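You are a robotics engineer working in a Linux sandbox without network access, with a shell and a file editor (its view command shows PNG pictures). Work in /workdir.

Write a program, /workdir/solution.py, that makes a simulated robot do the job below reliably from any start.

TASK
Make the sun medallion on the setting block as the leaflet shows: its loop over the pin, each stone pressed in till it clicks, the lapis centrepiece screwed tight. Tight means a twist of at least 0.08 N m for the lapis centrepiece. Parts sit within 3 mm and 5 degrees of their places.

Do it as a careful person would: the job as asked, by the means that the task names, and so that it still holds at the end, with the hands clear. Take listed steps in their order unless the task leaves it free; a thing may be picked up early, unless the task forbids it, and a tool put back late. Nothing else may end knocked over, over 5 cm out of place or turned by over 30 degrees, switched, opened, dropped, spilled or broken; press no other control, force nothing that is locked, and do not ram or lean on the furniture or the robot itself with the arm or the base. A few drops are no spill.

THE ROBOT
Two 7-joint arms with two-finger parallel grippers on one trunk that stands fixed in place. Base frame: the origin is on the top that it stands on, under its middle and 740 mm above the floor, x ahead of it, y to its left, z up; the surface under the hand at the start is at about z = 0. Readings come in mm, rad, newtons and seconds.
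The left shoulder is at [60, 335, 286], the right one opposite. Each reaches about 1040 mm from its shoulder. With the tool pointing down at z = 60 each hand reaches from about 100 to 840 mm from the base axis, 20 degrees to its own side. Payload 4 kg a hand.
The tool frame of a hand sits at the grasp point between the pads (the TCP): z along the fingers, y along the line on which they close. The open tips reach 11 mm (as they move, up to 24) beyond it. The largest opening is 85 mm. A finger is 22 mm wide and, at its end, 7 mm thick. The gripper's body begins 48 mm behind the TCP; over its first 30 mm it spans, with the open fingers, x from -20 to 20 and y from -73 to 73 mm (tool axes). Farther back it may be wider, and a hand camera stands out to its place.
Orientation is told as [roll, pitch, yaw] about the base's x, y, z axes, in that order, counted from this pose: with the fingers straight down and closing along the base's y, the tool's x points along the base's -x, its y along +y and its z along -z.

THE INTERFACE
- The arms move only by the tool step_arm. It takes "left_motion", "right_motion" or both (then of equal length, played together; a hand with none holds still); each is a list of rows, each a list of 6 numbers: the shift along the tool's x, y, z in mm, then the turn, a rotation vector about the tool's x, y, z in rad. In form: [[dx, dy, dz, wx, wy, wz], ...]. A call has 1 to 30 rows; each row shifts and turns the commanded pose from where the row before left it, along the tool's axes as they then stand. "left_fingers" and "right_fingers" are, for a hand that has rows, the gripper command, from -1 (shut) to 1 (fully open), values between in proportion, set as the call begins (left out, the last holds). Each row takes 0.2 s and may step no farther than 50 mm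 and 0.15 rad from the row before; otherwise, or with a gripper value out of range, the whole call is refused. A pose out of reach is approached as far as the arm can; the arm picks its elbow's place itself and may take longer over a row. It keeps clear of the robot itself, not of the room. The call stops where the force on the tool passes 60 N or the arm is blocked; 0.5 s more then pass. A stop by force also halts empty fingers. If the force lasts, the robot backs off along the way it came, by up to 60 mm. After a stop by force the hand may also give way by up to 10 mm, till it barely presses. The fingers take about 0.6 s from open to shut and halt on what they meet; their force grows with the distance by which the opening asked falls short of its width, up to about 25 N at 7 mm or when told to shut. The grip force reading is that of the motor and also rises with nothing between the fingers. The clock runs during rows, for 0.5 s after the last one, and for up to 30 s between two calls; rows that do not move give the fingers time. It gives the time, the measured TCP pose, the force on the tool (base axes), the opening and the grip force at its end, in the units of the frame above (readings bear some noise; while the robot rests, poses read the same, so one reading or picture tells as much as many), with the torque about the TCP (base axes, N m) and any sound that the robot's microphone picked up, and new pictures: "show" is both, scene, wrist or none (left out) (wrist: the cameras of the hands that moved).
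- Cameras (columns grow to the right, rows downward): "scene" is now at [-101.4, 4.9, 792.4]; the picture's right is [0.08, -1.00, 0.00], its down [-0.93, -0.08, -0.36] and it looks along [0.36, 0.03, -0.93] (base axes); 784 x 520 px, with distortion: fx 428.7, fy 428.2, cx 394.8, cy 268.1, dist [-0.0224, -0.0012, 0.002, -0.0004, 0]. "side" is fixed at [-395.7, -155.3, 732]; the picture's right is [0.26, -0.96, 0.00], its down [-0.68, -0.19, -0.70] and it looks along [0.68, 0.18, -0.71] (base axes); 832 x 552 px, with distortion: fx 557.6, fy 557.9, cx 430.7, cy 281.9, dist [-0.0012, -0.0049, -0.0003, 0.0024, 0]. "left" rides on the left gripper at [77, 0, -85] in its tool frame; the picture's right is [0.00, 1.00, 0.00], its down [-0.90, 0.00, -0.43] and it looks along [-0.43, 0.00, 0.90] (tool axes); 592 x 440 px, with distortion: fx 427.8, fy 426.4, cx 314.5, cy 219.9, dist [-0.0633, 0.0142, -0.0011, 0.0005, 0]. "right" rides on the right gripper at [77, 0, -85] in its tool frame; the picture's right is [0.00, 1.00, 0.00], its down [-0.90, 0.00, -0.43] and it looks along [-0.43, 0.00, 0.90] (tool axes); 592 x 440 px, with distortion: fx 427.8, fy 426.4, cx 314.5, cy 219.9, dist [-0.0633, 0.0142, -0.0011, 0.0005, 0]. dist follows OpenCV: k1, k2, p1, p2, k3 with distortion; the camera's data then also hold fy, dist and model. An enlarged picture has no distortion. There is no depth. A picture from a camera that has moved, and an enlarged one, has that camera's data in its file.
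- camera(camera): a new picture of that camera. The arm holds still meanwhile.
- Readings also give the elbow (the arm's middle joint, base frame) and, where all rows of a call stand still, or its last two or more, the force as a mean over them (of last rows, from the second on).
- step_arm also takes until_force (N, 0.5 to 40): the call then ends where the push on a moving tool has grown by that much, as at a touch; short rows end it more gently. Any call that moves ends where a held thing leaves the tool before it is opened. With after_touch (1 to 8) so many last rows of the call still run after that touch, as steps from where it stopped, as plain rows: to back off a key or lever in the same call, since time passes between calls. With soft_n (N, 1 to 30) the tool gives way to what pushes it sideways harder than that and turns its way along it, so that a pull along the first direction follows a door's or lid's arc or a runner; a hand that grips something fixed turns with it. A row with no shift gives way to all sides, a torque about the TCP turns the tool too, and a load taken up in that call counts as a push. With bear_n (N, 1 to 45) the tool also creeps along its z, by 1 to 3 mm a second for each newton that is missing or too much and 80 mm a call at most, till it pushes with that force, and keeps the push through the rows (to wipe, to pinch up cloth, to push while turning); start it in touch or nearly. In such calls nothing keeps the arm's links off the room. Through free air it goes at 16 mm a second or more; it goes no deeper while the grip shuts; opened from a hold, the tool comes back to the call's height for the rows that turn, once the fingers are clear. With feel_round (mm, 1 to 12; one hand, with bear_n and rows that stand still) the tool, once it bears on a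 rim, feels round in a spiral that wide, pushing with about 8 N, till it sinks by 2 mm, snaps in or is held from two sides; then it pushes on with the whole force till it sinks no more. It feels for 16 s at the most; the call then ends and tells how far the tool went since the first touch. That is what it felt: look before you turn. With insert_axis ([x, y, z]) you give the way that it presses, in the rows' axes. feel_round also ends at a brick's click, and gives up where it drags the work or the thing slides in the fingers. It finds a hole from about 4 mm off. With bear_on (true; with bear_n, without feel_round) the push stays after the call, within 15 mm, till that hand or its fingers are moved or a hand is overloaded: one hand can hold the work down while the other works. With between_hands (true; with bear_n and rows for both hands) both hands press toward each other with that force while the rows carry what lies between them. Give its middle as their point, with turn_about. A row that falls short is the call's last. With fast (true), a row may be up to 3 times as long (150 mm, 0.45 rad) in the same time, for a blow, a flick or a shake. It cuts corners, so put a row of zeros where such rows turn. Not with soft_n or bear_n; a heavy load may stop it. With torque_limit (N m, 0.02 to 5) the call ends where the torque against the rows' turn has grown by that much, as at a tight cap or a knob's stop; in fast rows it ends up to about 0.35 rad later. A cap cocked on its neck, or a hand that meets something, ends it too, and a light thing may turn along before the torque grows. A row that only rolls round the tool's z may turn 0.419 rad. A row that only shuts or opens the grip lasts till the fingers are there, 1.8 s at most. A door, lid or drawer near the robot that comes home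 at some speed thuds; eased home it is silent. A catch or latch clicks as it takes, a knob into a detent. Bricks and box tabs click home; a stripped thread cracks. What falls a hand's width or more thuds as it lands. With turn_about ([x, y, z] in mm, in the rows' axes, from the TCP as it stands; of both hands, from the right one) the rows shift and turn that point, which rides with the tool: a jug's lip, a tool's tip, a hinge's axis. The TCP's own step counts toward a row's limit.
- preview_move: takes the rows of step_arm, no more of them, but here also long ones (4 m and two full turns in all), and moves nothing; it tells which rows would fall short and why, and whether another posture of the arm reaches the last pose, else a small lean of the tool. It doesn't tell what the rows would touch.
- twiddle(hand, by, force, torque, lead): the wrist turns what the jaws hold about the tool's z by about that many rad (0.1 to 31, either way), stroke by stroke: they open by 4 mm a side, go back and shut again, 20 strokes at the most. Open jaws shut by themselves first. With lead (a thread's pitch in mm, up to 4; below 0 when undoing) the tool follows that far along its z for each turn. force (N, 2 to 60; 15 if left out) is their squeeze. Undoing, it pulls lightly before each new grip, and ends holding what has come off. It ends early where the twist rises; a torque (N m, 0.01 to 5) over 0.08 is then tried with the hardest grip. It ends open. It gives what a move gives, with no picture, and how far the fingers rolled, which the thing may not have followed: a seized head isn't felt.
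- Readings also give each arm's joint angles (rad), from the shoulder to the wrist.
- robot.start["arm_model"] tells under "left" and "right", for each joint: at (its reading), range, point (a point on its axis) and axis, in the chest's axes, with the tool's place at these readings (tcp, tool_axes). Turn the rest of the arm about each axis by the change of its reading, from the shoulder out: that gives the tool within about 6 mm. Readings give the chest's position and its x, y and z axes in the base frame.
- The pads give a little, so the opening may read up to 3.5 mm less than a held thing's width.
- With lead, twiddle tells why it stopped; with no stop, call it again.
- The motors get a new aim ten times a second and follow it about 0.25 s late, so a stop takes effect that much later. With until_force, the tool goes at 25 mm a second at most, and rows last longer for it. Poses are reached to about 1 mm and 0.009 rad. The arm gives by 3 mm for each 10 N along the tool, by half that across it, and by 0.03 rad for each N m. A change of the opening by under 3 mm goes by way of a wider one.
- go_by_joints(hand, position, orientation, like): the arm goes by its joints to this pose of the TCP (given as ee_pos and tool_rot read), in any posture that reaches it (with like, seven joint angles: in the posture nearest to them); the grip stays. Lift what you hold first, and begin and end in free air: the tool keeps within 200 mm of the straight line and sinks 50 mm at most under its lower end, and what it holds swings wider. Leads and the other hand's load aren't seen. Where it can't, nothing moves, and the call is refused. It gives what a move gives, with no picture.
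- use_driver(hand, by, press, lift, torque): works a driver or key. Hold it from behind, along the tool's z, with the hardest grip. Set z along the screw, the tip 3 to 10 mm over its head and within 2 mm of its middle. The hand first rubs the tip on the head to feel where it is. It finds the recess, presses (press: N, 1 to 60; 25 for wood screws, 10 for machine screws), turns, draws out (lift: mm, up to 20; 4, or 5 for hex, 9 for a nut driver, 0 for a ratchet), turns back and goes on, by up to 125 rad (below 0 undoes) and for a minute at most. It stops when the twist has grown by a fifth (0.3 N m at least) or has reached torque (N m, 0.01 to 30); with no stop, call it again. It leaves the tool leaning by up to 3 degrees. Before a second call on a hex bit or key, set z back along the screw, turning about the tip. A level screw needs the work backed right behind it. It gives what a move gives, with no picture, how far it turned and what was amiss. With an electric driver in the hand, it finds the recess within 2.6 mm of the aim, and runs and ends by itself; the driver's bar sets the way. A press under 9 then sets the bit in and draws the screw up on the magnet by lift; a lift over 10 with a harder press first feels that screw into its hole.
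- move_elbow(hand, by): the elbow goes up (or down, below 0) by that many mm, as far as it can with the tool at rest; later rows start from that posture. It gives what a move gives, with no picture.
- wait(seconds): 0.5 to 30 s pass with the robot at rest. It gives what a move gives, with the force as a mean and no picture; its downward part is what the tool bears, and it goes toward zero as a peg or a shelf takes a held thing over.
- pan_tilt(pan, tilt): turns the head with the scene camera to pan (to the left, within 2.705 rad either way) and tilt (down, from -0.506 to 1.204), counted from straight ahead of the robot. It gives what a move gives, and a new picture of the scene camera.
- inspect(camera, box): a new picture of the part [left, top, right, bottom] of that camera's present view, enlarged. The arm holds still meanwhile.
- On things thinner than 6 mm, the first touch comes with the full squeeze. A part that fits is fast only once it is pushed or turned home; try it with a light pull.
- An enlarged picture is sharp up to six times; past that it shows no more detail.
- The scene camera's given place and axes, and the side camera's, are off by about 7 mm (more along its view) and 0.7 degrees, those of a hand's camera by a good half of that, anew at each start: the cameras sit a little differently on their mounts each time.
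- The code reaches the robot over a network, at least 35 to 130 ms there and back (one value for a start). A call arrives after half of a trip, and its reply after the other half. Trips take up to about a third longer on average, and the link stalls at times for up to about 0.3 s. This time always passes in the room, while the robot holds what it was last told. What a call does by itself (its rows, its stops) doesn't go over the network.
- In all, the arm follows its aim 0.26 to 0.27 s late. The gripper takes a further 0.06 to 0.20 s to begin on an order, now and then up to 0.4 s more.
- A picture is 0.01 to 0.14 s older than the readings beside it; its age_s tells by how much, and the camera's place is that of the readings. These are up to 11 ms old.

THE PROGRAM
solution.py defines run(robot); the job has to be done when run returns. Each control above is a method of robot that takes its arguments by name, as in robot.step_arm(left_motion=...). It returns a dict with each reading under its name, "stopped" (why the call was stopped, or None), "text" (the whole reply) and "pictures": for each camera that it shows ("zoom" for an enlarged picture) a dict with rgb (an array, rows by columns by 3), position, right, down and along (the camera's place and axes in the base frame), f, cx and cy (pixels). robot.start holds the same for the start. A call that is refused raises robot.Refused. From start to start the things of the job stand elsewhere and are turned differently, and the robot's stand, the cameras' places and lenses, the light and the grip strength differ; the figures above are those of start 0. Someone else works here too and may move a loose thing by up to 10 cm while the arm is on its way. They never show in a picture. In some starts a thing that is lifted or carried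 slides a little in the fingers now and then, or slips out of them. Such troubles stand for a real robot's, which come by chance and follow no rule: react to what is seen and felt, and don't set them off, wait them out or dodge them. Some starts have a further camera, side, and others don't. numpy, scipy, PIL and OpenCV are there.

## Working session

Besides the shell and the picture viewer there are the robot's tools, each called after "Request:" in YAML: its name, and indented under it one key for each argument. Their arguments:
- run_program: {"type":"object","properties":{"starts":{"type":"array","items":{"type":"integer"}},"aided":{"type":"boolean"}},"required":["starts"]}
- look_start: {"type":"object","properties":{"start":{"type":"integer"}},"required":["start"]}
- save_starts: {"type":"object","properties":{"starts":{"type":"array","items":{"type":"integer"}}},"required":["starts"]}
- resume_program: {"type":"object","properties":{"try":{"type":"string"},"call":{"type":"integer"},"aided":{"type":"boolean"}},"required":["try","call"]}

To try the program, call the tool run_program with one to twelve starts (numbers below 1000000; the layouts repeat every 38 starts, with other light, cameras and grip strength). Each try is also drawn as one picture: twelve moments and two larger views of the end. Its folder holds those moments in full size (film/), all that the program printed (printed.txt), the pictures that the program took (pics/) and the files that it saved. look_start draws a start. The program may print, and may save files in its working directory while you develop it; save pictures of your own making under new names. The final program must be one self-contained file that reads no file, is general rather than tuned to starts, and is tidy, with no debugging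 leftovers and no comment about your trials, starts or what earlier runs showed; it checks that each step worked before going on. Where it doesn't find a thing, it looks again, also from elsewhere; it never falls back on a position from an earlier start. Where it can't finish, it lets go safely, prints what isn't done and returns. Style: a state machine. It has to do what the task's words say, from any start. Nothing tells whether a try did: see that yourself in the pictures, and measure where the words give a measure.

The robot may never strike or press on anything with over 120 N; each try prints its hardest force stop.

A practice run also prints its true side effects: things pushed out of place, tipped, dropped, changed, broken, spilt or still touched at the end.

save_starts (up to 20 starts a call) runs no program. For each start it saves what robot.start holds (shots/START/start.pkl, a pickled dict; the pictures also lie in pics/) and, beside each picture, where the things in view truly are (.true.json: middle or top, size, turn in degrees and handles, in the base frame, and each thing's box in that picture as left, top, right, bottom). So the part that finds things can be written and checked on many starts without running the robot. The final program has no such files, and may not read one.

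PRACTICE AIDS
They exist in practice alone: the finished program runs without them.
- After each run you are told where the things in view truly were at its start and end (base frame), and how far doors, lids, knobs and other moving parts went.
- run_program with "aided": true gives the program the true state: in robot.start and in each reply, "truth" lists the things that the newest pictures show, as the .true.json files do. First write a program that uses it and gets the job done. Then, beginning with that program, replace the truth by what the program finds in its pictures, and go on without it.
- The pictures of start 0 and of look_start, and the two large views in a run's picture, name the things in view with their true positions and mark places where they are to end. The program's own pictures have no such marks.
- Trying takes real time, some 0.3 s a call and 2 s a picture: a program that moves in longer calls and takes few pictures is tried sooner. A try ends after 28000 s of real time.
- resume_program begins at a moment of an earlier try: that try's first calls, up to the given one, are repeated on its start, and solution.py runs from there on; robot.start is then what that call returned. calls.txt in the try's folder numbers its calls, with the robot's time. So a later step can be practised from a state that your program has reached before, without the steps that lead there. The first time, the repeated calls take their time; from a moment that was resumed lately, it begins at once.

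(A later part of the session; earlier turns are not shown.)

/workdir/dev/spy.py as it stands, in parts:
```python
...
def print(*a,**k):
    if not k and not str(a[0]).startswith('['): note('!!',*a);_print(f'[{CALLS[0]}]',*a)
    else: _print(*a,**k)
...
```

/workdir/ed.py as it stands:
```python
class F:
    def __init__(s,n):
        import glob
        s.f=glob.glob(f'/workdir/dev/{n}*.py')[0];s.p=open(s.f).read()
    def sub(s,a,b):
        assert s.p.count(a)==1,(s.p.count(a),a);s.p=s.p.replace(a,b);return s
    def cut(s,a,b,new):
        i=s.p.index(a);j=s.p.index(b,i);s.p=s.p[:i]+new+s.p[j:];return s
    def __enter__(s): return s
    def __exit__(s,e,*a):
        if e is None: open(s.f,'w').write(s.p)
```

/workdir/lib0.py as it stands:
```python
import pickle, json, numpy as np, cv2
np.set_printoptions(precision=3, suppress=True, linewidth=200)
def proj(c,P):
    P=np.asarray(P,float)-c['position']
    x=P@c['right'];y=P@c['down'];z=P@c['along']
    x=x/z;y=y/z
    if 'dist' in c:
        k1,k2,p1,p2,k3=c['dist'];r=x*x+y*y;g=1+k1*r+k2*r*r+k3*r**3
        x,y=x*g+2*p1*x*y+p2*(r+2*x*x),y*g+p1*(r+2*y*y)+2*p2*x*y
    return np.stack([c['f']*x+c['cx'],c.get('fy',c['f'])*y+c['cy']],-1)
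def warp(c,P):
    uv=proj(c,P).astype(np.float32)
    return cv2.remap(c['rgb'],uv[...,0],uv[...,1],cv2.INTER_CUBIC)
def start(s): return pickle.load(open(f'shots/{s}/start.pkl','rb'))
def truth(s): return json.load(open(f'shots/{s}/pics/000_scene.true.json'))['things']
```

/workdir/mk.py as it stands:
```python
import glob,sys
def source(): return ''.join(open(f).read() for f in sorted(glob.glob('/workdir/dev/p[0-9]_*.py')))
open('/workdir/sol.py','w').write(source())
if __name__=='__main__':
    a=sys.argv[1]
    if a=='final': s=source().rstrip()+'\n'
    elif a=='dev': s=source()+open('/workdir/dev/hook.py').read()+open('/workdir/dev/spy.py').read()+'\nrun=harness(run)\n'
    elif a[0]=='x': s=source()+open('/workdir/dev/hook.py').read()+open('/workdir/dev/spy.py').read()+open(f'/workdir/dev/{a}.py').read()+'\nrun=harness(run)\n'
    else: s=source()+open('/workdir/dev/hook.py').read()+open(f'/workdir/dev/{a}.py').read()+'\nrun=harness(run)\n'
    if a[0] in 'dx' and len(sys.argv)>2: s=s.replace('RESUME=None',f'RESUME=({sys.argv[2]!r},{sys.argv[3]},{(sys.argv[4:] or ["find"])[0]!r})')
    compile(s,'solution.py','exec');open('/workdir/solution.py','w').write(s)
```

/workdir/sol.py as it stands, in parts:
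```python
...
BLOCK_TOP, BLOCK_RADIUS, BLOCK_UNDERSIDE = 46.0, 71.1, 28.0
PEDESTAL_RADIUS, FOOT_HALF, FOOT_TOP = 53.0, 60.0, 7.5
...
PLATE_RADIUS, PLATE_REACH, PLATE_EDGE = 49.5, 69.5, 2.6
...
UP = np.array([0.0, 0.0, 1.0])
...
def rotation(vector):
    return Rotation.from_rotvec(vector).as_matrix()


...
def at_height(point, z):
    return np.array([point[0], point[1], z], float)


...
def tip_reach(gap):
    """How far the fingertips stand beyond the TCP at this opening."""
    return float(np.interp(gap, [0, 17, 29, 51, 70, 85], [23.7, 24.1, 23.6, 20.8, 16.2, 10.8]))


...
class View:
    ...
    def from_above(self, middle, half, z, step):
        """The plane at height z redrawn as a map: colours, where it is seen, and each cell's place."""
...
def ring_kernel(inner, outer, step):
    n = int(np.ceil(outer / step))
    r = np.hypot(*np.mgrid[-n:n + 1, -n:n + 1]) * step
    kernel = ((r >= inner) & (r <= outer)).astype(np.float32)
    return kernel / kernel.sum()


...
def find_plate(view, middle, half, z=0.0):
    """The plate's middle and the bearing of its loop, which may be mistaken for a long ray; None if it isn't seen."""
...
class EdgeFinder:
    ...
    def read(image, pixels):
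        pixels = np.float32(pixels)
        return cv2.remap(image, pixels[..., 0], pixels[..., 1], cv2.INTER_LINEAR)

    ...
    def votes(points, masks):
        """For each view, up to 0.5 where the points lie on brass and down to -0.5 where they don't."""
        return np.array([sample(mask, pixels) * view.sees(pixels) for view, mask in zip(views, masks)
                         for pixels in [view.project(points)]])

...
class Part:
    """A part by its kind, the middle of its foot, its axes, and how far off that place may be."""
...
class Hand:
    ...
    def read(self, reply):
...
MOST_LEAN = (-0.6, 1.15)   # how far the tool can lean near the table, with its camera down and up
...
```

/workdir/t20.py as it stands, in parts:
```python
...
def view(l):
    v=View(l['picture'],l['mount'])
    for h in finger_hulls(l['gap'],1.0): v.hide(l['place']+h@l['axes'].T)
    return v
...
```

```bash
cd /workdir && python3 mk.py dev && python3 - <<'EOF'
import ast,re,collections
s=open('sol.py').read();t=ast.parse(s)
names=collections.Counter(re.findall(r'[A-Za-z_][A-Za-z_0-9]*',s))
defs=set()
for n in ast.walk(t):
    if isinstance(n,(ast.FunctionDef,ast.ClassDef)): defs.add(n.name)
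    if isinstance(n,ast.Name) and isinstance(n.ctx,ast.Store): defs.add(n.id)
    if isinstance(n,ast.Attribute) and isinstance(n.ctx,ast.Store): defs.add(n.attr)
    if isinstance(n,ast.alias): defs.add(n.asname or n.name)
    if isinstance(n,ast.arg): defs.add(n.arg)
print('once:',[d for d in defs if names[d]<2])
# per-function unused locals/args
for f in ast.walk(t):
    if isinstance(f,ast.FunctionDef):
        st={n.id for n in ast.walk(f) if isinstance(n,ast.Name) and isinstance(n.ctx,ast.Store)}|{a.arg for a in f.args.args}
        ld={n.id for n in ast.walk(f) if isinstance(n,ast.Name) and isinstance(n.ctx,ast.Load)}
        u=st-ld-{'_','self'}
        if u: print(f.name,u)
# attributes stored but never loaded
sa={n.attr for n in ast.walk(t) if isinstance(n,ast.Attribute) and isinstance(n.ctx,ast.Store)}
la={n.attr for n in ast.walk(t) if isinstance(n,ast.Attribute) and isinstance(n.ctx,ast.Load)}
print('attrs',sa-la)
L=s.split('\n');print(len(L),[ (i+1,len(l)) for i,l in enumerate(L) if len(l)>128])
EOF
cat dev/p2_vision.py
```

```text
once: []
attrs set()
2256 [(28, 129), (29, 129), (342, 129), (375, 129), (543, 130), (687, 143), (934, 136), (1627, 133), (1694, 132), (1898, 138), (1998, 131)]
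# ---------------------------------------------------------------------------- pictures

class View:
    """A picture with its camera, corrected by a mounting error (shift and turn in the camera's axes)."""

    def __init__(self, picture, mount=None):
        self.rgb = picture["rgb"]
        self.focal = np.array([picture["f"], picture.get("fy", picture["f"])])
        self.centre = np.array([picture["cx"], picture["cy"]])
        self.dist = picture.get("dist")
        self.given_origin = np.array(picture["position"], float)
        self.given_axes = Rotation.from_matrix(
            np.array([picture["right"], picture["down"], picture["along"]]).T).as_matrix()
        self.set_mount(np.zeros(6) if mount is None else mount)
        self.clear = np.full(self.rgb.shape[:2], 255, np.uint8)

    @cached_property
    def grey(self):
        return table_grey(self.rgb, self.clear > 0)

    def set_mount(self, mount):
        self.origin = self.given_origin + self.given_axes @ mount[:3]
        self.axes = self.given_axes @ rotation(mount[3:])

    def pixels(self, slopes):
        """The pixels of rays, given by their slopes against the camera's axis."""
        x, y = np.clip(slopes[..., 0], -2.2, 2.2), np.clip(slopes[..., 1], -2.2, 2.2)
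        if self.dist is not None:
            k1, k2, p1, p2, _ = self.dist
            r = np.minimum(x * x + y * y, 1.6)
            gain = 1 + k1 * r + k2 * r * r
            x, y = x * gain + 2 * p1 * x * y + p2 * (r + 2 * x * x), y * gain + p1 * (r + 2 * y * y) + 2 * p2 * x * y
        return np.stack([x, y], -1) * self.focal + self.centre

    def project(self, points):
        local = (np.asarray(points, float) - self.origin) @ self.axes
        return self.pixels(local[..., :2] / np.maximum(local[..., 2:], 1.0))

    def hide(self, corners):
        """Marks what lies behind a convex body as not seen."""
        local = (corners - self.origin) @ self.axes
        ahead, behind = local[local[:, 2] > 10, None], local[local[:, 2] <= 10]
        if len(ahead):
            cuts = ahead + (behind - ahead) * (ahead[..., 2:] - 10) / (ahead[..., 2:] - behind[:, 2:])
            local = np.r_[ahead[:, 0], cuts.reshape(-1, 3)]
            hull = cv2.convexHull(np.float32(local[:, :2] / local[:, 2:]))[:, 0]
            border = np.linspace(hull, np.roll(hull, -1, 0), int(6 * np.ptp(hull, axis=0).max()) + 2, axis=1)
            cv2.fillPoly(self.clear, [np.int32(np.round(self.pixels(border.reshape(-1, 2))))], 0)

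    def hide_balls(self, balls):
        """Marks what lies behind these balls as not seen."""
        ring = radial(np.arange(10) * np.pi / 5)
        for ball in balls:
            ray = ball[:3] - self.origin
            if ray @ self.axes[:, 2] > ball[3]:
                across = np.linalg.svd(ray[None])[2][1:]
                self.hide(ball[:3] + ball[3] * ring[:, :2] @ across)

    def sees(self, pixels, border=2):
        height, width = self.clear.shape
        u, v = pixels[..., 0], pixels[..., 1]
        inside = (u >= border) & (v >= border) & (u < width - 1 - border) & (v < height - 1 - border)
        return inside & (self.clear[np.clip(v, 0, height - 1).astype(int), np.clip(u, 0, width - 1).astype(int)] > 0)

    def from_above(self, middle, half, z, step):
        """The plane at height z redrawn as a map: colours, where it is seen, and each cell's place."""
        offsets = np.arange(-half, half + step / 2, step)
        x, y = np.meshgrid(middle[0] + offsets, middle[1] + offsets)
        places = np.dstack([x, y, np.full_like(x, z)])
        pixels = self.project(places).astype(np.float32)
        cell = step * self.focal[0] / np.linalg.norm(at_height(middle, z) - self.origin)
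        source = cv2.GaussianBlur(self.rgb, (0, 0), max(0.5, 0.4 * cell))
        colours = cv2.remap(source, pixels[..., 0], pixels[..., 1], cv2.INTER_LINEAR, borderMode=cv2.BORDER_REPLICATE)
        return colours, self.sees(pixels), places


def sample(image, pixels):
    return map_coordinates(image, [pixels[..., 1], pixels[..., 0]], order=1, mode="nearest")


def tint(colours, grey):
    """Log ratios against a grey: red to green, blue to green, and brightness."""
    logs = np.log((np.asarray(colours, np.float32) + 10) / (np.asarray(grey, np.float32) + 10))
    return logs[..., 0] - logs[..., 1], logs[..., 2] - logs[..., 1], logs.mean(-1)


def has_hue(red, blue, hue, strength, spread=23):
    off = wrap(np.arctan2(blue, red) - np.radians(hue))
    return (np.abs(off) < np.radians(spread)) & (np.hypot(red, blue) > strength)


def table_grey(colours, seen=None):
    """The colour of the bare table: the median of the nearly neutral, middling bright pixels."""
    colours = (colours.reshape(-1, 3) if seen is None else colours[seen])[::5].astype(np.float32)
    red, blue, _ = tint(colours, [128, 133, 139])
    plain = (np.hypot(red, blue) < 0.14) & (colours[:, 1] > 75) & (colours[:, 1] < 200)
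    return np.median(colours[plain], 0) if plain.sum() > 20 else np.array([135.0, 140.0, 146.0])


def ring_kernel(inner, outer, step):
    n = int(np.ceil(outer / step))
    r = np.hypot(*np.mgrid[-n:n + 1, -n:n + 1]) * step
    kernel = ((r >= inner) & (r <= outer)).astype(np.float32)
    return kernel / kernel.sum()


def share(mask, inner, outer, step):
    """For each cell, how much of the ring round it lies in the mask."""
    return cv2.filter2D(mask.astype(np.float32), -1, ring_kernel(inner, outer, step), borderType=cv2.BORDER_CONSTANT)


# ---------------------------------------------------------------------------- finding things roughly

class Leaflet:
    """The standing card, by the middle of its foot and the level direction in which it leans away."""

    def __init__(self, foot, facing):
        self.foot, self.facing = at_height(foot, 0.0), facing
        self.back, self.side = radial(facing), radial(facing + np.pi / 2)

    def corners(self, margin=0.0):
        top = self.back * LEAFLET_RUN + UP * (LEAFLET_TOP + margin)
        return np.array([self.foot + s * (LEAFLET_HALF + margin) * self.side + p
                         for s in (-1, 1) for p in (-margin * self.back, top, LEAFLET_DEPTH * self.back)])


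def find_leaflet(view, block):
    """Fits the bright face of the card that stands behind the block; None if nothing like it is in view."""
    red, blue, bright = tint(cv2.GaussianBlur(view.rgb, (0, 0), 1.0), view.grey)
    paper = np.clip(bright / 0.25, 0, 1) * (np.hypot(red, blue) < 0.17)
    slope = np.hypot(LEAFLET_RUN, LEAFLET_TOP)

    def paper_share(poses, inset):
        """How much paper shows on a line this far inside the card's border. A pose is (back, aside, facing)."""
        across, up = np.linspace(-1, 1, 24) * (LEAFLET_HALF - inset), np.linspace(inset, slope - inset, 10)
        spots = np.array([(a, up[0]) for a in across] + [(a, u) for a in across[[0, -1]] for u in up])
        back, side = radial(poses[:, 2])[:, None], radial(poses[:, 2] + np.pi / 2)[:, None]
        pixels = view.project(at_height(block, 0.0) + back * poses[:, None, :1] + side * (poses[:, None, 1:2] + spots[:, :1])
                              + (back * LEAFLET_RUN + UP * LEAFLET_TOP) * spots[:, 1:] / slope)
        seen = view.sees(pixels)
        return (sample(paper, pixels) * seen).sum(1) / (seen.sum(1) + 6)

    best = np.array([130.0, 0.0, 0.0])
    for spans, step, insets in (((70, 210, 400), 17.0, [19]), ((20, 20, 30), 5.0, [5, 11]), ((6, 6, 6), 1.9, [2, 4])):
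        poses = best + grid(spans, step, np.diag([1.0, 1.0, 1 / 300]))
        values = np.mean([paper_share(poses, inset) - paper_share(poses, -inset) for inset in insets], 0)
        best = poses[values.argmax()]
    back, aside, facing = best
    return Leaflet(block + turn(facing) @ [back - LEAFLET_LIP, aside, 0.0], facing) if values.max() > 0.3 else None


def find_block(view, middle, half):
    """The middle of the block's brown top, or None."""
    step = 3.0
    colours, seen, places = view.from_above(middle, half, BLOCK_TOP, step)
    red, blue, bright = tint(colours, table_grey(colours, seen))
    brown = (red - blue > 0.16) & (red - blue < 0.75) & (red > 0.07) & (bright < -0.2) & seen
    score = share(brown, 0, BLOCK_RADIUS - 3, step) - share(brown, BLOCK_RADIUS + 5, BLOCK_RADIUS + 25, step)
    best = np.unravel_index(score.argmax(), score.shape)
    return places[best] if score[best] > 0.5 else None


def plate_shape(x, y):
    """Whether points in the plate's own axes (x toward the loop) lie on it."""
    r, bearing = np.hypot(x, y), np.arctan2(y, x)
    ray = np.round(bearing / (np.pi / 8)).astype(int)
    along, across = r * np.cos(bearing - ray * np.pi / 8), np.abs(r * np.sin(bearing - ray * np.pi / 8))
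    tip = np.where(ray % 2, SHORT_RAY[0], LONG_RAY[0])
    on_ray = (ray != 0) & (along < tip) & (across < 0.5 + 5.2 * (tip - along) / (tip - 47))
    loop = np.hypot(x - LOOP_AT, y)
    on_loop = (loop > LOOP_INNER) & ((loop < LOOP_OUTER) | ((np.abs(y) < 2.7) & (x > 0) & (x < LOOP_AT)))
    return (r < PLATE_RADIUS) | on_ray | on_loop


def brass_mask(colours, grey):
    """Where the colours are those of brass, and where they are those of glare."""
    red, blue, bright = tint(colours, grey)
    glare = (colours.min(-1) > 235) | ((colours[..., 1] > 235) & (blue < -0.12)) | (bright > 0.36)
    return has_hue(red, blue, BRASS_HUE, 0.33), glare


def find_plate(view, middle, half, z=0.0):
    """The plate's middle and the bearing of its loop, which may be mistaken for a long ray; None if it isn't seen."""
    step = 2.0
    colours, seen, places = view.from_above(middle, half + 90, z + PLATE_EDGE, step)
    tinted, glare = brass_mask(colours, view.grey) & seen
    brass = tinted | glare
    score = (share(brass, 0, 48, step) - 1.5 * share(seen & ~brass, 0, 46, step)
             - 2 * share(brass, 72, 84, step) - (share(tinted, 0, 60, step) < 0.1))
    score[np.abs(places[..., :2] - middle[:2]).max(-1) > half] = -9
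    best = np.unravel_index(score.argmax(), score.shape)
    if score[best] < 0.2:
        return None

    # The rays and the loop settle the turn, and with it the middle.
    centre, step = places[best], 0.5
    colours, seen, places = view.from_above(centre, 84, z + PLATE_EDGE, step)
    vote = cv2.GaussianBlur(np.where(seen, np.any(brass_mask(colours, view.grey), 0) - 0.5, 0).astype(np.float32), (0, 0), 1.0)
    radii, bearings = np.arange(50.0, 71.0)[:, None], np.arange(360) * np.pi / 180
    x, y = radii * np.cos(bearings), radii * np.sin(bearings)
    template = np.fft.rfft(plate_shape(x, y) - 0.5).conj()
    shifts = np.stack(np.meshgrid(*[np.arange(-9, 9.1, 1.5)] * 2), -1).reshape(-1, 2)
    matches = np.array([np.fft.irfft(np.fft.rfft(sample(vote, (np.dstack([x, y]) + s + 84) / step)) * template).sum(0)
                        for s in shifts])
    shift, degree = np.unravel_index(matches.argmax(), matches.shape)
    return at_height(centre[:2] + shifts[shift], z), wrap(bearings[degree])


def find_gems(view, middle, half, step):
    """The gems that lie on the grey table, as (kind, place); the kind is None where only an outline shows."""
    colours, seen, places = view.from_above(middle, half, 9.0, step)
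    grey = table_grey(colours, seen)
    red, blue, bright = tint(colours, grey)
    plain = seen & (np.hypot(red, blue) < 0.09) & (bright > -1.35)
    filled = np.where(plain[..., None], colours, np.uint8(grey))
    small = cv2.resize(filled, None, fx=step / 3, fy=step / 3, interpolation=cv2.INTER_AREA)
    ground = cv2.resize(cv2.medianBlur(small, 15), colours.shape[1::-1])
    red, blue, bright = tint(colours, ground)
    down, right = np.gradient(np.log(np.float32(colours) + 25), step, axis=(0, 1))
    sharp = (np.hypot(down, right).max(2) > 0.045) & seen
    grain = np.exp(2j * np.arctan2(down.sum(2), right.sum(2)))   # cancels out over edges that run all ways
    edged = cv2.morphologyEx(np.uint8(sharp), cv2.MORPH_CLOSE, np.uint8(ring_kernel(0, 5, step) > 0))
    masks = {kind: has_hue(red, blue, hue, 0.3) & (bright > -1.3) for kind, hue in HUES.items()}
    masks["howlite"] = (bright > 0.16) & (np.hypot(red, blue) < 0.2)
    masks[None] = cv2.morphologyEx(np.uint8(binary_fill_holes(edged)), cv2.MORPH_OPEN, np.uint8(ring_kernel(0, 4, step) > 0)) > 0
    found = []
    for kind, mask in masks.items():
        radius = 13.0 if kind in ("lapis", None) else 8.0
        mask = cv2.morphologyEx(np.uint8(mask & seen), cv2.MORPH_CLOSE, np.uint8(ring_kernel(0, 2.5, step) > 0))
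        count, labels, stats, _ = cv2.connectedComponentsWithStats(mask)
        for label in range(1, count):
            area = stats[label, cv2.CC_STAT_AREA] * step ** 2 / (np.pi * radius ** 2)
            if not 0.35 < area < 2.6 or stats[label, 2:4].max() * step > 4 * radius:
                continue
            place = places[labels == label].mean(0)
            away = level_distance(places, place)
            around = (away > radius + 8) & (away < radius + 18)
            bare = plain & around & ((bright < 0.12) | (kind != "howlite"))
            edges = sharp & (away < radius + 3)
            if (bare.sum() > max(0.3 * around.sum(), 0.5 * (seen & around).sum(), 0.85 * (plain & around).sum())
                    and edges.sum() > 0.08 * (away < radius + 3).sum() and (kind in HUES or abs(grain[edges].mean()) < 0.45)
                    and all(level_distance(place, other) > 13 for _, other in found)):
                found.append((kind, at_height(place, 0.0)))
    return found


def find_stray(views, block, radius):
    """The middle of a thing of this radius on the block that shows neither brass nor brown from any side, or None."""
    step, half = 1.0, 80
    middles = block + 17 * UP + grid((70, 70, 10), 2.0, np.eye(3))
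    middles = middles[level_distance(middles, block) < BLOCK_RADIUS]
    odd, seen_by = [], []
    for view in views:
        colours, seen, places = view.from_above(block, half, BLOCK_TOP + 2, step)
        red, blue, bright = tint(colours, view.grey)
        seen &= level_distance(places, block) < BLOCK_RADIUS - 2
        warm = (red - blue > 0.13) & ~has_hue(red, blue, HUES["carnelian"], 0.6)
        behind = view.origin + (middles - view.origin) * ((places[0, 0, 2] - view.origin[2]) / (middles[:, 2:] - view.origin[2]))
        cells = ((behind - block)[:, :2] + half) / step
        odd.append(sample(share(seen & ~warm & (bright > -1.3), 0, radius, step), cells))
        seen_by.append(sample(share(seen, 0, radius, step), cells))
    scores = (np.sum(odd, 0) - 1.5 * np.subtract(seen_by, odd).max(0)) / (np.sum(seen_by, 0) + 0.6)
    return middles[scores.argmax()] if scores.max() > 0.3 else None
```

```bash
cd /workdir && cat dev/p3_fit.py
```

```text
# ---------------------------------------------------------------------------- measuring things closely

def match_edges(view, contrast, points, tangents, outward, reach, floor):
    """Looks across a body's outline, up to reach mm, for where the contrast image falls off.

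    Gives which points found an edge and, for those, the edge's pixel and its outward normal.
    """
    pixels = view.project(points)
    along = view.project(points + 0.2 * tangents) - pixels
    normals = along[:, ::-1] * [1, -1] / (np.linalg.norm(along, axis=1, keepdims=True) + 1e-9)
    normals *= np.sign(((view.project(points + 0.2 * outward) - pixels) * normals).sum(1))[:, None]
    width = max(3.0, reach * view.focal[0] / np.linalg.norm(points.mean(0) - view.origin))
    offsets = np.arange(-width - 2, width + 2.01, 0.5)
    fall = -np.gradient(sample(contrast, pixels[:, None] + normals[:, None] * offsets[:, None]), axis=1) * 2
    peak = fall[:, 4:-4].argmax(1) + 4
    height = fall[np.arange(len(fall)), peak]
    weights = np.clip(fall - 0.5 * height[:, None], 0, None) * (np.abs(offsets - offsets[peak, None]) < 2.6)
    edges = pixels + normals * ((weights * offsets).sum(1) / (weights.sum(1) + 1e-9))[:, None]
    found = (height > floor) & view.sees(pixels, 4) & view.sees(edges, 4)
    return found, edges[found], normals[found]


def edge_gaps(view, points, match):
    """How far, in pixels, the outline's points lie outside the edges that they were matched with."""
    found, edges, normals = match
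    return ((view.project(points[found]) - edges) * normals).sum(1)


def edges_along(curves):
    """The pixels of these curves, and their normals."""
    along = np.concatenate([np.gradient(curve, axis=0) for curve in curves])
    return np.concatenate(curves), along[:, ::-1] * [1, -1] / np.linalg.norm(along, axis=1)[:, None]


class EdgeFinder:
    """Rates how well curves follow the edges in one view, which is blurred by so many mm near a point."""

    def __init__(self, view, near, blur):
        self.view = view
        sigma = max(1.0, blur * view.focal[0] / np.linalg.norm(near - view.origin))
        self.smooth = cv2.GaussianBlur(view.rgb.astype(np.float32), (0, 0), sigma)
        self.seen = cv2.erode(view.clear, np.ones((5, 5), np.uint8)) > 0
        logs = np.log(self.smooth + 25) * sigma
        self.slopes = [np.float32(np.gradient(logs, axis=axis) * self.seen[..., None]) for axis in (1, 0)]

    @staticmethod
    def read(image, pixels):
        pixels = np.float32(pixels)
        return cv2.remap(image, pixels[..., 0], pixels[..., 1], cv2.INTER_LINEAR)

    def edge_fit(self, pixels, normals):
        """For rows of pixels: up to 1 where an edge has that normal, down to -1 where one crosses it."""
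        right, down = [self.read(slope, pixels) for slope in self.slopes]
        x, y = np.float32(normals.T[..., None])
        across, along = [np.sqrt((part * part).sum(-1)) for part in (right * x + down * y, down * x - right * y)]
        return (across - along) / (across + along + 0.03)


def settle(residuals, guess):
    return least_squares(residuals, guess, loss="soft_l1", f_scale=0.5, x_scale="jac", max_nfev=25).x


def plate_outline():
    """Points on the plate's rim in its own axes, and their outward normals."""
    points, normals = [], []
    for ray in range(1, 16):
        tip, foot, end = SHORT_RAY if ray % 2 else LONG_RAY
        axes = turn(ray * np.pi / 8)
        for s in (-1, 1):
            normal = np.array([foot - end, s * (tip - 47), 0])
            for part in np.linspace(0.3, 0.8, 4 if ray % 2 else 7):
                points.append(axes @ [47 + (tip - 47) * part, s * (foot + (end - foot) * part), 0])
                normals.append(axes @ normal / np.linalg.norm(normal))
    between = radial([(ray + 0.5) * np.pi / 8 + nudge for ray in range(16) for nudge in (-0.03, 0, 0.03)])
    outer = radial(np.linspace(-2.3, 2.3, 16))
    return (np.r_[points, PLATE_RADIUS * between, [LOOP_AT, 0, 0] + LOOP_OUTER * outer] + PLATE_EDGE * UP,
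            np.r_[normals, between, outer])


PLATE_RIM, PLATE_NORMALS = plate_outline()


def brass_contrast(view):
    rgb = view.rgb.astype(np.float32)
    return cv2.GaussianBlur(rgb[..., 1] - rgb[..., 2] + 1.5 * np.clip(rgb.mean(2) - 205, 0, None), (0, 0), 0.8)


def fit_plate(view, place, axes, free, reaches=(3.0, 1.5, 0.8, 0.6)):
    """Fits the plate's pose, lying flat or, if free, in all six ways.

    Gives place, axes and the part of the outline in view that fits.
    """
    contrast = brass_contrast(view)
    moves = np.eye(6) if free else np.eye(6)[[0, 1, 5]]

    def pose(x):
        change = x[:-1] @ moves
        return place + change[:3], rotation(change[3:]) @ axes

    for reach in reaches:
        rim, outward = place + PLATE_RIM @ axes.T, PLATE_NORMALS @ axes.T
        match = match_edges(view, contrast, rim, np.cross(axes[:, 2], outward), outward, reach, 2.5)
        if match[0].sum() < 40:
            return place, axes, 0.0

        def residuals(x):
            moved, turned = pose(x)
            return np.r_[edge_gaps(view, moved + PLATE_RIM @ turned.T, match) + x[-1], x[-1]]

        x = settle(residuals, np.zeros(len(moves) + 1))
        gaps = residuals(x)[:-1]
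        place, axes = pose(x)
    pixel = np.linalg.norm(place - view.origin) / view.focal[0]
    return place, axes, (np.abs(gaps) * pixel < 0.35).sum() / max(view.sees(view.project(rim), 4).sum(), 60)


def find_loop(view, place, axes):
    """Tells the plate's loop from its long rays by their edges; gives the plate's axes and how clearly they differ."""
    finder, ring = EdgeFinder(view, place, 0.25), radial(np.linspace(-2.3, 2.3, 24))
    tip, foot, end = LONG_RAY
    loop = [[LOOP_AT, 0, 0] + radius * ring for radius in (LOOP_OUTER, LOOP_INNER)]
    ray = [np.linspace([54, side * (0.68 * foot + 0.32 * end), 0], [tip, side * end, 0], 24) for side in (-1, 1)]

    def evidence(curves, turned):
        pixels, normals = edges_along([view.project(place + (curve + PLATE_EDGE * UP) @ turned.T) for curve in curves])
        return finder.edge_fit(pixels[None], normals).mean()

    turns = [axes @ turn(step * np.pi / 4) for step in range(8)]
    scores = [evidence(loop, turned) - evidence(ray, turned) for turned in turns]
    return turns[np.argmax(scores)], np.diff(np.sort(scores))[-1]


def measure_plate(view, place, bearing):
    """The pose of a plate that lies flat near there, or None if its outline or its loop isn't clear."""
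    place, axes, _ = fit_plate(view, place, turn(bearing), False)
    axes, clearness = find_loop(view, place, axes)
    place, axes, fit = fit_plate(view, place, axes, False)
    return (place, axes) if fit > 0.5 and clearness > 0.2 else None


def pose_plate(views, near):
    """The pose of a plate that lies on something, at any slant, within 130 mm of a point; None if it isn't seen."""
    spots = grid((78, 78), 3.0, np.eye(3)[:2]) + PLATE_EDGE * UP
    shape = np.float32(plate_shape(spots[:, 0], spots[:, 1])) - 0.5
    brass = [np.float32(np.any(brass_mask(view.rgb, view.grey), 0) - 0.5) * (view.clear > 0) for view in views]

    def votes(points, masks):
        """For each view, up to 0.5 where the points lie on brass and down to -0.5 where they don't."""
        return np.array([sample(mask, pixels) * view.sees(pixels) for view, mask in zip(views, masks)
                         for pixels in [view.project(points)]])

    places = at_height(near, 30.0) + grid((130, 130, 24), 12.0, np.eye(3))
    place = places[(votes(places[:, None] + spots[::13], brass).sum(0) @ (shape[::13] + 0.2)).argmax()]
    axes = np.eye(3)
    for blur in (6.0, 2.0):
        masks = [cv2.GaussianBlur(mask, (0, 0), blur * view.focal[0] / np.linalg.norm(place - view.origin))
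                 for view, mask in zip(views, brass)]
        wanted = cv2.GaussianBlur(shape.reshape(53, 53), (0, 0), blur / 3).ravel()
        axes = max((axes @ turn(spin) for spin in np.arange(18) * np.pi / 72),
                   key=lambda axes: votes(place + spots @ axes.T, masks).sum(0) @ wanted)
        change = least_squares(lambda x: (votes(place + x[:3] + spots @ (rotation(x[3:] / 50) @ axes).T, masks) - wanted).ravel(),
                               np.zeros(6), loss="soft_l1", f_scale=0.2, max_nfev=15).x
        place, axes = place + change[:3], rotation(change[3:] / 50) @ axes
    axes, clearness = max((find_loop(view, place, axes) for view in views), key=lambda found: found[1])
    place, axes, fit = max((fit_plate(view, place, axes, True) for view in views), key=lambda found: found[2])
    return (place, axes) if fit > 0.45 and clearness > 0.2 else None


def fit_mount(views, centre):
    """A hand camera's mounting error and the block's middle, from several views of the block's rim.

    Gives mount, middle and the smallest part of the rim that fits in any of the views.
    """
    contrasts = [cv2.GaussianBlur(view.rgb[..., 0].astype(np.float32) - view.rgb[..., 2], (0, 0), 1.0) for view in views]
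    ring = radial(np.arange(144) * np.pi / 72)
    # On the side toward the camera the block's flank blurs the rim.
    arcs = [ring[ring @ (view.origin - centre) < BLOCK_RADIUS - 8] for view in views]
    spread = np.array([4, 4, 4, 0.007, 0.007, 0.007])

    def rims(x):
        for view in views:
            view.set_mount(x[:6])
        return [at_height(x[6:8], BLOCK_TOP) + BLOCK_RADIUS * arc for arc in arcs]

    def gaps(x):
        return [edge_gaps(view, rim, match) + x[8] for view, rim, match in zip(views, rims(x), matches)]

    x = np.r_[np.zeros(6), centre[:2], 0.0]
    for reach in (12, 5, 2, 1, 1):
        matches = [match_edges(view, contrast, rim, np.cross(UP, arc), arc, reach, 1.0)
                   for view, contrast, rim, arc in zip(views, contrasts, rims(x), arcs)]
        x = settle(lambda x: np.concatenate(gaps(x) + [x[:6] / spread, 3 * x[8:]]), x)
    fits = [(np.abs(gap) < 1.5).sum() / len(arc) for gap, arc in zip(gaps(x), arcs)]
    return x[:6], at_height(x[6:8], BLOCK_TOP), min(fits)


def find_pins(views, centre):
    """The bearing of the block's loop pin, from the pins' bright tips, and how clearly it stands out."""
    step, half = 0.25, 70.0
    spots = []
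    for view in views:
        colours, seen, _ = view.from_above(centre, half, PIN_TOP, step)
        light = np.log(colours[..., 2].astype(np.float32) + 20)
        lump = cv2.morphologyEx(light, cv2.MORPH_TOPHAT, np.uint8(ring_kernel(0, 3.0, step) > 0))
        spots.append(cv2.GaussianBlur(lump, (0, 0), 0.7 / step) * seen)
    spots = np.mean(np.sqrt(spots), 0) ** 2
    bearings = np.arange(1440) * np.pi / 720
    score = sum(np.sqrt(sample(spots, (radius * radial(bearings + offset)[:, :2] + half) / step)) for radius, offset in PINS)
    best = bearings[score.argmax()]
    rival = score[np.abs(wrap(bearings - best)) > 0.15].max()
    weights = np.clip(score - 0.9 * score.max(), 0, None) * (np.abs(wrap(bearings - best)) < 0.05)
    return wrap(best + (weights * wrap(bearings - best)).sum() / weights.sum()), score.max() / rival


def gem_profile(kind):
    """A gem's profile as (radius, height over its middle)."""
    profile = LAPIS_PROFILE if kind == "lapis" else STONE_PROFILE
    return profile - [0, profile[-1, 1] / 2]


def rest_height(kind, axis):
    """How high a gem's middle is over what it lies on, when its axis points this way."""
    return (gem_profile(kind) @ [np.hypot(*axis[:2]), -axis[2]]).max()


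class GemShape:
    """What a view shows of a gem in a given pose: its edges, and spots on its stone and on its metal base."""

    def __init__(self, view, kind, middle, axis):
        profile, eye = gem_profile(kind), unit(view.origin - middle)
        toward = unit(eye - axis * (eye @ axis))

        def ring(radius, height, angles):
            return height * axis + radius * radial(angles)[:, :2] @ [toward, np.cross(axis, toward)]

        circle = np.arange(36) * np.pi / 18
        hull = cv2.convexHull(np.float32(view.project(middle + np.concatenate([ring(*point, circle) for point in profile]))))
        hull = np.r_[hull[:, 0], hull[:1, 0]]
        length = np.r_[0, np.cumsum(np.linalg.norm(np.diff(hull, axis=0), axis=1))]
        marks = np.linspace(0, length[-1], 64, endpoint=False)
        curves = [np.c_[np.interp(marks, length, hull[:, 0]), np.interp(marks, length, hull[:, 1])],
                  view.project(middle + ring(*profile[3], np.linspace(-1, 1, 20)))]
        if eye @ axis < -0.2:
            curves.append(view.project(middle + ring(*profile[0], np.linspace(-1.2, 1.2, 20))))
        self.edges, self.normals = edges_along(curves)

        self.spots, self.areas = [], []   # the areas of the metal count negative
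        faces = np.r_[[[0, profile[0, 1]]], profile]
        for index, (low, high) in enumerate(zip(faces, faces[1:])):
            (radius, height), (wider, higher) = (low + high) / 2, high - low
            facing = ring(higher, -wider, circle[::2]) @ eye
            shown = facing > 0.2 * np.hypot(wider, higher)
            self.spots.append(view.project(middle + ring(radius, height, circle[::2])[shown]))
            self.areas.append(facing[shown] * radius * (1 if index > 3 else -1))
        self.spots, self.areas = np.concatenate(self.spots), np.concatenate(self.areas)
        self.areas /= np.abs(self.areas).sum()


class GemFinder(EdgeFinder):
    """Rates poses of a gem by the edges and colours in one view."""

    def __init__(self, view, near, blur, by_cream=False):
        super().__init__(view, near, blur)
        red, blue, _ = tint(self.smooth, view.grey)
        self.tints = {kind: np.float32(has_hue(red, blue, hue, 0.24) & self.seen) for kind, hue in HUES.items()}
        # Colour tells stone from metal. The howlite's cream is too faint to do so near brass, or to vouch for a gem.
        around = view.project(near + grid((10, 10), 1.0, np.eye(3)[:2]))[None]
        self.stone, self.neutral, self.credit = sum(self.tints.values()), 0.0, 0.0
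        cream = np.float32((np.abs(red - blue - 0.125) < 0.07) & self.seen)
        if self.read(self.stone, around).mean() > 0.04:
            self.neutral, self.credit = 0.5, 0.5
        elif by_cream and self.read(cream, around).mean() > 0.08:
            self.stone, self.neutral, self.credit = cream, 0.5, -0.25

    def rate(self, kind, middle, axis, shifts):
        """How well the picture fits the gem at each of these shifts from its middle."""
        shape = GemShape(self.view, kind, middle, axis)
        moves = (self.view.project(middle + shifts) - self.view.project(middle))[:, None]
        edges = self.edge_fit(shape.edges + moves, shape.normals)
        colours = (self.read(self.stone, shape.spots + moves) - self.neutral) @ shape.areas + self.credit
        return (edges - 0.2).sum(1) / 84 + 0.2 + 0.4 * colours

    def shares(self, kind, middle, axis):
        """How much of the gem's outline is covered by its stone, and by each kind's colour there."""
        shape = GemShape(self.view, kind, middle, axis)
        areas = np.clip(shape.areas, 0, None)
        return np.array([areas.sum()] + [self.read(mask, shape.spots[None])[0] @ areas for mask in self.tints.values()])


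def fit_gem(view, kind, middle, spans, ways=np.eye(3)[:2], axis=UP):
    """Slides a gem along these directions, by up to the spans, to where it fits a view best; gives its middle and the fit."""
    for reach, step in ((spans, 0.4), ((0.45, 0.45), 0.08)):
        shifts = grid(reach, step, ways)
        scores = GemFinder(view, middle, step / 2 + 0.05).rate(kind, middle, axis, shifts)
        middle = middle + shifts[scores.argmax()]
    return middle, scores.max()


def tilted(tilt, bearings):
    return np.sin(tilt) * radial(bearings) + np.cos(tilt) * UP


# The ways in which a gem can lie on the table: upright, on its side, on the slope of its crown or upside down.
RESTING = np.r_[[UP], tilted(np.pi / 2, np.arange(30) * np.pi / 15), tilted(2.3, np.arange(20) * np.pi / 10), [-UP]]
LEANING = np.concatenate([tilted(tilt, np.arange(n) * 2 * np.pi / n) for tilt, n in ((0.35, 8), (0.7, 14), (1.15, 20), (1.95, 20), (2.75, 8))])


def pose_gem(views, kind, near, on_table):
    """Finds how a gem of this size lies near a point: on the table, or else at any height and tilt.

    Gives its middle, its axis, the fit and the kind that its colour tells. In doubt it is taken to stand upright.
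    """
    def best(axis, middle, spans, step):
        middle = at_height(middle, rest_height(kind, axis)) if on_table else middle
        shifts = grid(spans, step, np.eye(3)[:len(spans)])
        scores = np.mean([finder.rate(kind, middle, axis, shifts) for finder in finders], 0)
        return scores.max() + 0.06 * (axis[2] > 0.99), middle + shifts[scores.argmax()], axis

    by_cream = on_table and kind != "lapis"
    finders = [GemFinder(view, near, 0.45, by_cream) for view in views]
    axes, spans = (RESTING, (8, 8)) if on_table else (np.r_[RESTING, LEANING], (5, 5, 5))
    poses = sorted((best(axis, near, spans, 0.8 if on_table else 1.1) for axis in axes), key=lambda pose: -pose[0])
    finders = [GemFinder(view, near, 0.18, by_cream) for view in views]
    nudges = (0.0, -0.07, 0.07)
    score, middle, axis = max((best(turn(nudge) @ axis, middle, (0.9,) * len(spans), 0.29) for _, middle, axis in poses[:6]
                               for nudge in nudges), key=lambda pose: pose[0])
    stone, *tints = np.sum([finder.shares(kind, middle, axis) for finder in finders], 0)
    return middle, axis, score, list(HUES)[np.argmax(tints)] if max(tints) > 0.25 * stone else "howlite"


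def kind_at(view, point, radius):
    """The kind of gem whose colour the picture shows round a point, if any."""
    spots = point + np.concatenate([r * radial(np.arange(12) * np.pi / 6) for r in np.linspace(0.2, 1, 5) * radius])
    pixels = view.project(spots)
    columns, rows = np.int32(pixels[view.sees(pixels)]).T
    if len(rows) < 20:
        return None
    red, blue, _ = tint(view.rgb[rows, columns], view.grey)
    shares = {kind: has_hue(red, blue, hue, 0.3).mean() for kind, hue in HUES.items()}
    shares["howlite"] = (np.hypot(red, blue) < 0.25).mean()
    kind = max(shares, key=shares.get)
    return kind if shares[kind] > 0.5 else None
```

```bash
cd /workdir && grep -n "find_plate(" sol.py; awk 'length>128{print FILENAME": "FNR": "$0}' dev/p[0-9]_*.py
```

```text
299:def find_plate(view, middle, half, z=0.0):
1424:        found = find_plate(view, middle, half)
dev/p1_head.py: 28: STONE_PROFILE = np.array([(7.3, 0), (8, 1), (8, 4.6), (7.75, 4.6), (7.75, 11.2), (7.2, 12.6), (5.9, 13.6), (3.5, 14.6), (0, 15)])
dev/p1_head.py: 29: LAPIS_PROFILE = np.array([(13.6, 0), (13.9, 1), (13.9, 9.6), (13, 9.6), (13, 14), (12, 16.2), (9.8, 17.9), (5.8, 19.4), (0, 20)])
dev/p2_vision.py: 225:     masks[None] = cv2.morphologyEx(np.uint8(binary_fill_holes(edged)), cv2.MORPH_OPEN, np.uint8(ring_kernel(0, 4, step) > 0)) > 0
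dev/p2_vision.py: 258:         behind = view.origin + (middles - view.origin) * ((places[0, 0, 2] - view.origin[2]) / (middles[:, 2:] - view.origin[2]))
dev/p3_fit.py: 161:         change = least_squares(lambda x: (votes(place + x[:3] + spots @ (rotation(x[3:] / 50) @ axes).T, masks) - wanted).ravel(),
dev/p3_fit.py: 305: LEANING = np.concatenate([tilted(tilt, np.arange(n) * 2 * np.pi / n) for tilt, n in ((0.35, 8), (0.7, 14), (1.15, 20), (1.95, 20), (2.75, 8))])
dev/p5_plan.py: 84:             posts += [(*self.block[:2], BLOCK_RADIUS + 1, BLOCK_UNDERSIDE, BLOCK_TOP), (*self.block[:2], PEDESTAL_RADIUS, 0, BLOCK_TOP)]
dev/p6_job.py: 310:         things = [(level_distance(trail, thing.place).min() + thing.doubt, Part(None, thing.place, thing.doubt)) for thing in things]
dev/p6_job.py: 377:         return at_height(middle, 0.0) + np.outer(tips, UP) - tip_reach(part.width) * axes[:, :, 2] - shifts[:, None] * axes[:, :, 0]
dev/p6_job.py: 581:         for lean in np.clip(needed, *MOST_LEAN) * np.array([1.0, 0.87, 0.74] if part.tipped and len(spots) else [1.0] * bool(len(spots))):
dev/p6_job.py: 681:         """Tool poses that set the present gem with its foot so in the tool frame: places, axes, postures over them, clearances."""
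```

```bash
cd /workdir && cat > /tmp/e.py <<'EOF'
from ed import F
with F('p1') as f:
    f.sub("STONE_PROFILE = np.array([(7.3, 0), (8, 1), (8, 4.6), (7.75, 4.6), (7.75, 11.2), (7.2, 12.6), (5.9, 13.6), (3.5, 14.6), (0, 15)])",
          "STONE_PROFILE = np.array([(7.3, 0), (8, 1), (8, 4.6), (7.75, 4.6),\n                          (7.75, 11.2), (7.2, 12.6), (5.9, 13.6), (3.5, 14.6), (0, 15)])")
    f.sub("LAPIS_PROFILE = np.array([(13.6, 0), (13.9, 1), (13.9, 9.6), (13, 9.6), (13, 14), (12, 16.2), (9.8, 17.9), (5.8, 19.4), (0, 20)])",
          "LAPIS_PROFILE = np.array([(13.6, 0), (13.9, 1), (13.9, 9.6), (13, 9.6),\n                          (13, 14), (12, 16.2), (9.8, 17.9), (5.8, 19.4), (0, 20)])")
with F('p2') as f:
    f.sub("def find_plate(view, middle, half, z=0.0):","def find_plate(view, middle, half):")
    f.sub("view.from_above(middle, half + 90, z + PLATE_EDGE, step)","view.from_above(middle, half + 90, PLATE_EDGE, step)")
    f.sub("view.from_above(centre, 84, z + PLATE_EDGE, step)","view.from_above(centre, 84, PLATE_EDGE, step)")
    f.sub("at_height(centre[:2] + shifts[shift], z)","at_height(centre[:2] + shifts[shift], 0.0)")
    f.sub("def share(mask, inner, outer, step):",'''def reshaped(mask, how, radius, step):
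    """A mask opened, closed or the like with a disc of this radius."""
    return cv2.morphologyEx(mask, how, np.uint8(ring_kernel(0, radius, step) > 0))


def share(mask, inner, outer, step):''')
    f.sub("cv2.morphologyEx(np.uint8(sharp), cv2.MORPH_CLOSE, np.uint8(ring_kernel(0, 5, step) > 0))","reshaped(np.uint8(sharp), cv2.MORPH_CLOSE, 5, step)")
    f.sub("cv2.morphologyEx(np.uint8(binary_fill_holes(edged)), cv2.MORPH_OPEN, np.uint8(ring_kernel(0, 4, step) > 0)) > 0","reshaped(np.uint8(binary_fill_holes(edged)), cv2.MORPH_OPEN, 4, step) > 0")
    f.sub("cv2.morphologyEx(np.uint8(mask & seen), cv2.MORPH_CLOSE, np.uint8(ring_kernel(0, 2.5, step) > 0))","reshaped(np.uint8(mask & seen), cv2.MORPH_CLOSE, 2.5, step)")
    f.sub('''        behind = view.origin + (middles - view.origin) * ((places[0, 0, 2] - view.origin[2]) / (middles[:, 2:] - view.origin[2]))
''','''        rays = middles - view.origin
        behind = view.origin + rays * (places[0, 0, 2] - view.origin[2]) / rays[:, 2:]
''')
with F('p3') as f:
    f.sub("cv2.morphologyEx(light, cv2.MORPH_TOPHAT, np.uint8(ring_kernel(0, 3.0, step) > 0))","reshaped(light, cv2.MORPH_TOPHAT, 3.0, step)")
    f.sub('''        change = least_squares(lambda x: (votes(place + x[:3] + spots @ (rotation(x[3:] / 50) @ axes).T, masks) - wanted).ravel(),
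                               np.zeros(6), loss="soft_l1", f_scale=0.2, max_nfev=15).x
''','''
        def residuals(x):
            return (votes(place + x[:3] + spots @ (rotation(x[3:] / 50) @ axes).T, masks) - wanted).ravel()

        change = least_squares(residuals, np.zeros(6), loss="soft_l1", f_scale=0.2, max_nfev=15).x
''')
    f.sub("np.arange(n) * 2 * np.pi / n) for tilt, n in ((0.35, 8),","np.arange(n) * 2 * np.pi / n)\n                          for tilt, n in ((0.35, 8),")
with F('p5') as f:
    f.sub("BLOCK_UNDERSIDE, BLOCK_TOP), (*self.block[:2], PEDESTAL_RADIUS, 0, BLOCK_TOP)]","BLOCK_UNDERSIDE, BLOCK_TOP),\n                      (*self.block[:2], PEDESTAL_RADIUS, 0, BLOCK_TOP)]")
with F('p6') as f:
    f.sub("thing.doubt, Part(None, thing.place, thing.doubt)) for thing in things]","thing.doubt, Part(None, thing.place, thing.doubt))\n                  for thing in things]")
    f.sub("        return at_height(middle, 0.0) + np.outer(tips, UP) - tip_reach(part.width) * axes[:, :, 2] - shifts[:, None] * axes[:, :, 0]\n",
          "        to_tips = tip_reach(part.width) * axes[:, :, 2] + shifts[:, None] * axes[:, :, 0]\n        return at_height(middle, 0.0) + np.outer(tips, UP) - to_tips\n")
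    f.sub('''        for lean in np.clip(needed, *MOST_LEAN) * np.array([1.0, 0.87, 0.74] if part.tipped and len(spots) else [1.0] * bool(len(spots))):
''','''        leans = np.clip(needed, *MOST_LEAN) * np.array([1.0, 0.87, 0.74] if part.tipped else [1.0])
        for lean in leans if len(spots) else []:
''')
    f.sub('''        """Tool poses that set the present gem with its foot so in the tool frame: places, axes, postures over them, clearances."""
''','''        """The tool's poses for setting the present gem, whose foot is there in the tool frame.

        Gives the places over the goal, the axes, the postures there and the clearances.
        """
''')
    f.sub("self.mishaps = (Trouble, robot.Refused, ValueError, cv2.error)   # the last two: a fit that breaks down","self.mishaps = (Trouble, robot.Refused, ValueError, cv2.error)   # the last two come from fits that break down")
EOF
python3 /tmp/e.py && python3 mk.py dev && timeout 500 python3 t17.py 0 1 2>&1 | tail -3; cat t20.py | head -30
```

```text
0  r l l r r20[-111.  -10.] l11[ 154. -279.] l l l r 6.1s
1  l l l l r r r l l r 1.2s
import mk,time,sys
from sol import *
from t19 import groups,mont
np.set_printoptions(precision=2,suppress=True,linewidth=200)
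def view(l):
    v=View(l['picture'],l['mount'])
    for h in finger_hulls(l['gap'],1.0): v.hide(l['place']+h@l['axes'].T)
    return v
def draw(v,kind,m,a,txt):
    im=v.rgb[:,:,::-1].copy();S=GemShape(v,kind,m,a)
    for p in S.edges: cv2.circle(im,tuple(np.int32(np.round(p))),2,(0,255,0),-1)
    c=np.int32(v.project(m));r=int(1.7*gem_profile(kind)[2,0]*v.focal[0]/np.linalg.norm(m-v.origin))
    im=cv2.resize(cv2.getRectSubPix(im,(2*r,2*r),tuple(map(float,c))),(200,200),interpolation=cv2.INTER_AREA)
    return cv2.putText(im,txt,(3,14),0,0.5,(0,0,255),1)
if __name__=='__main__':
  G=groups();ims=[];rng=np.random.default_rng(0)
  for i,g in enumerate(G):
    V=[view(l) for l in g['z']];near=g['P']+np.r_[rng.uniform(-4,4,2),0];o=f"{i} {g['kind'][:4]} t{g['t']['tilt']}";t0=time.time()
    for sel in ([0],[-1],[0,1][:len(V)]):
        m,a,sc,k=pose_gem([V[j] for j in sel],g['kind'],near,True)
        o+=f" | {(m-g['P'])[:2]} {np.degrees(np.arccos(a[2])):.0f}@{np.degrees(np.arctan2(a[1],a[0])):.0f} {sc:.2f} {k[:4]}"
        if sel==[0]: ims.append(draw(V[0],g['kind'],m,a,str(i)))
    print(o,f'{time.time()-t0:.1f}s')
  mont(ims,'v/a.png',7,1400)
```

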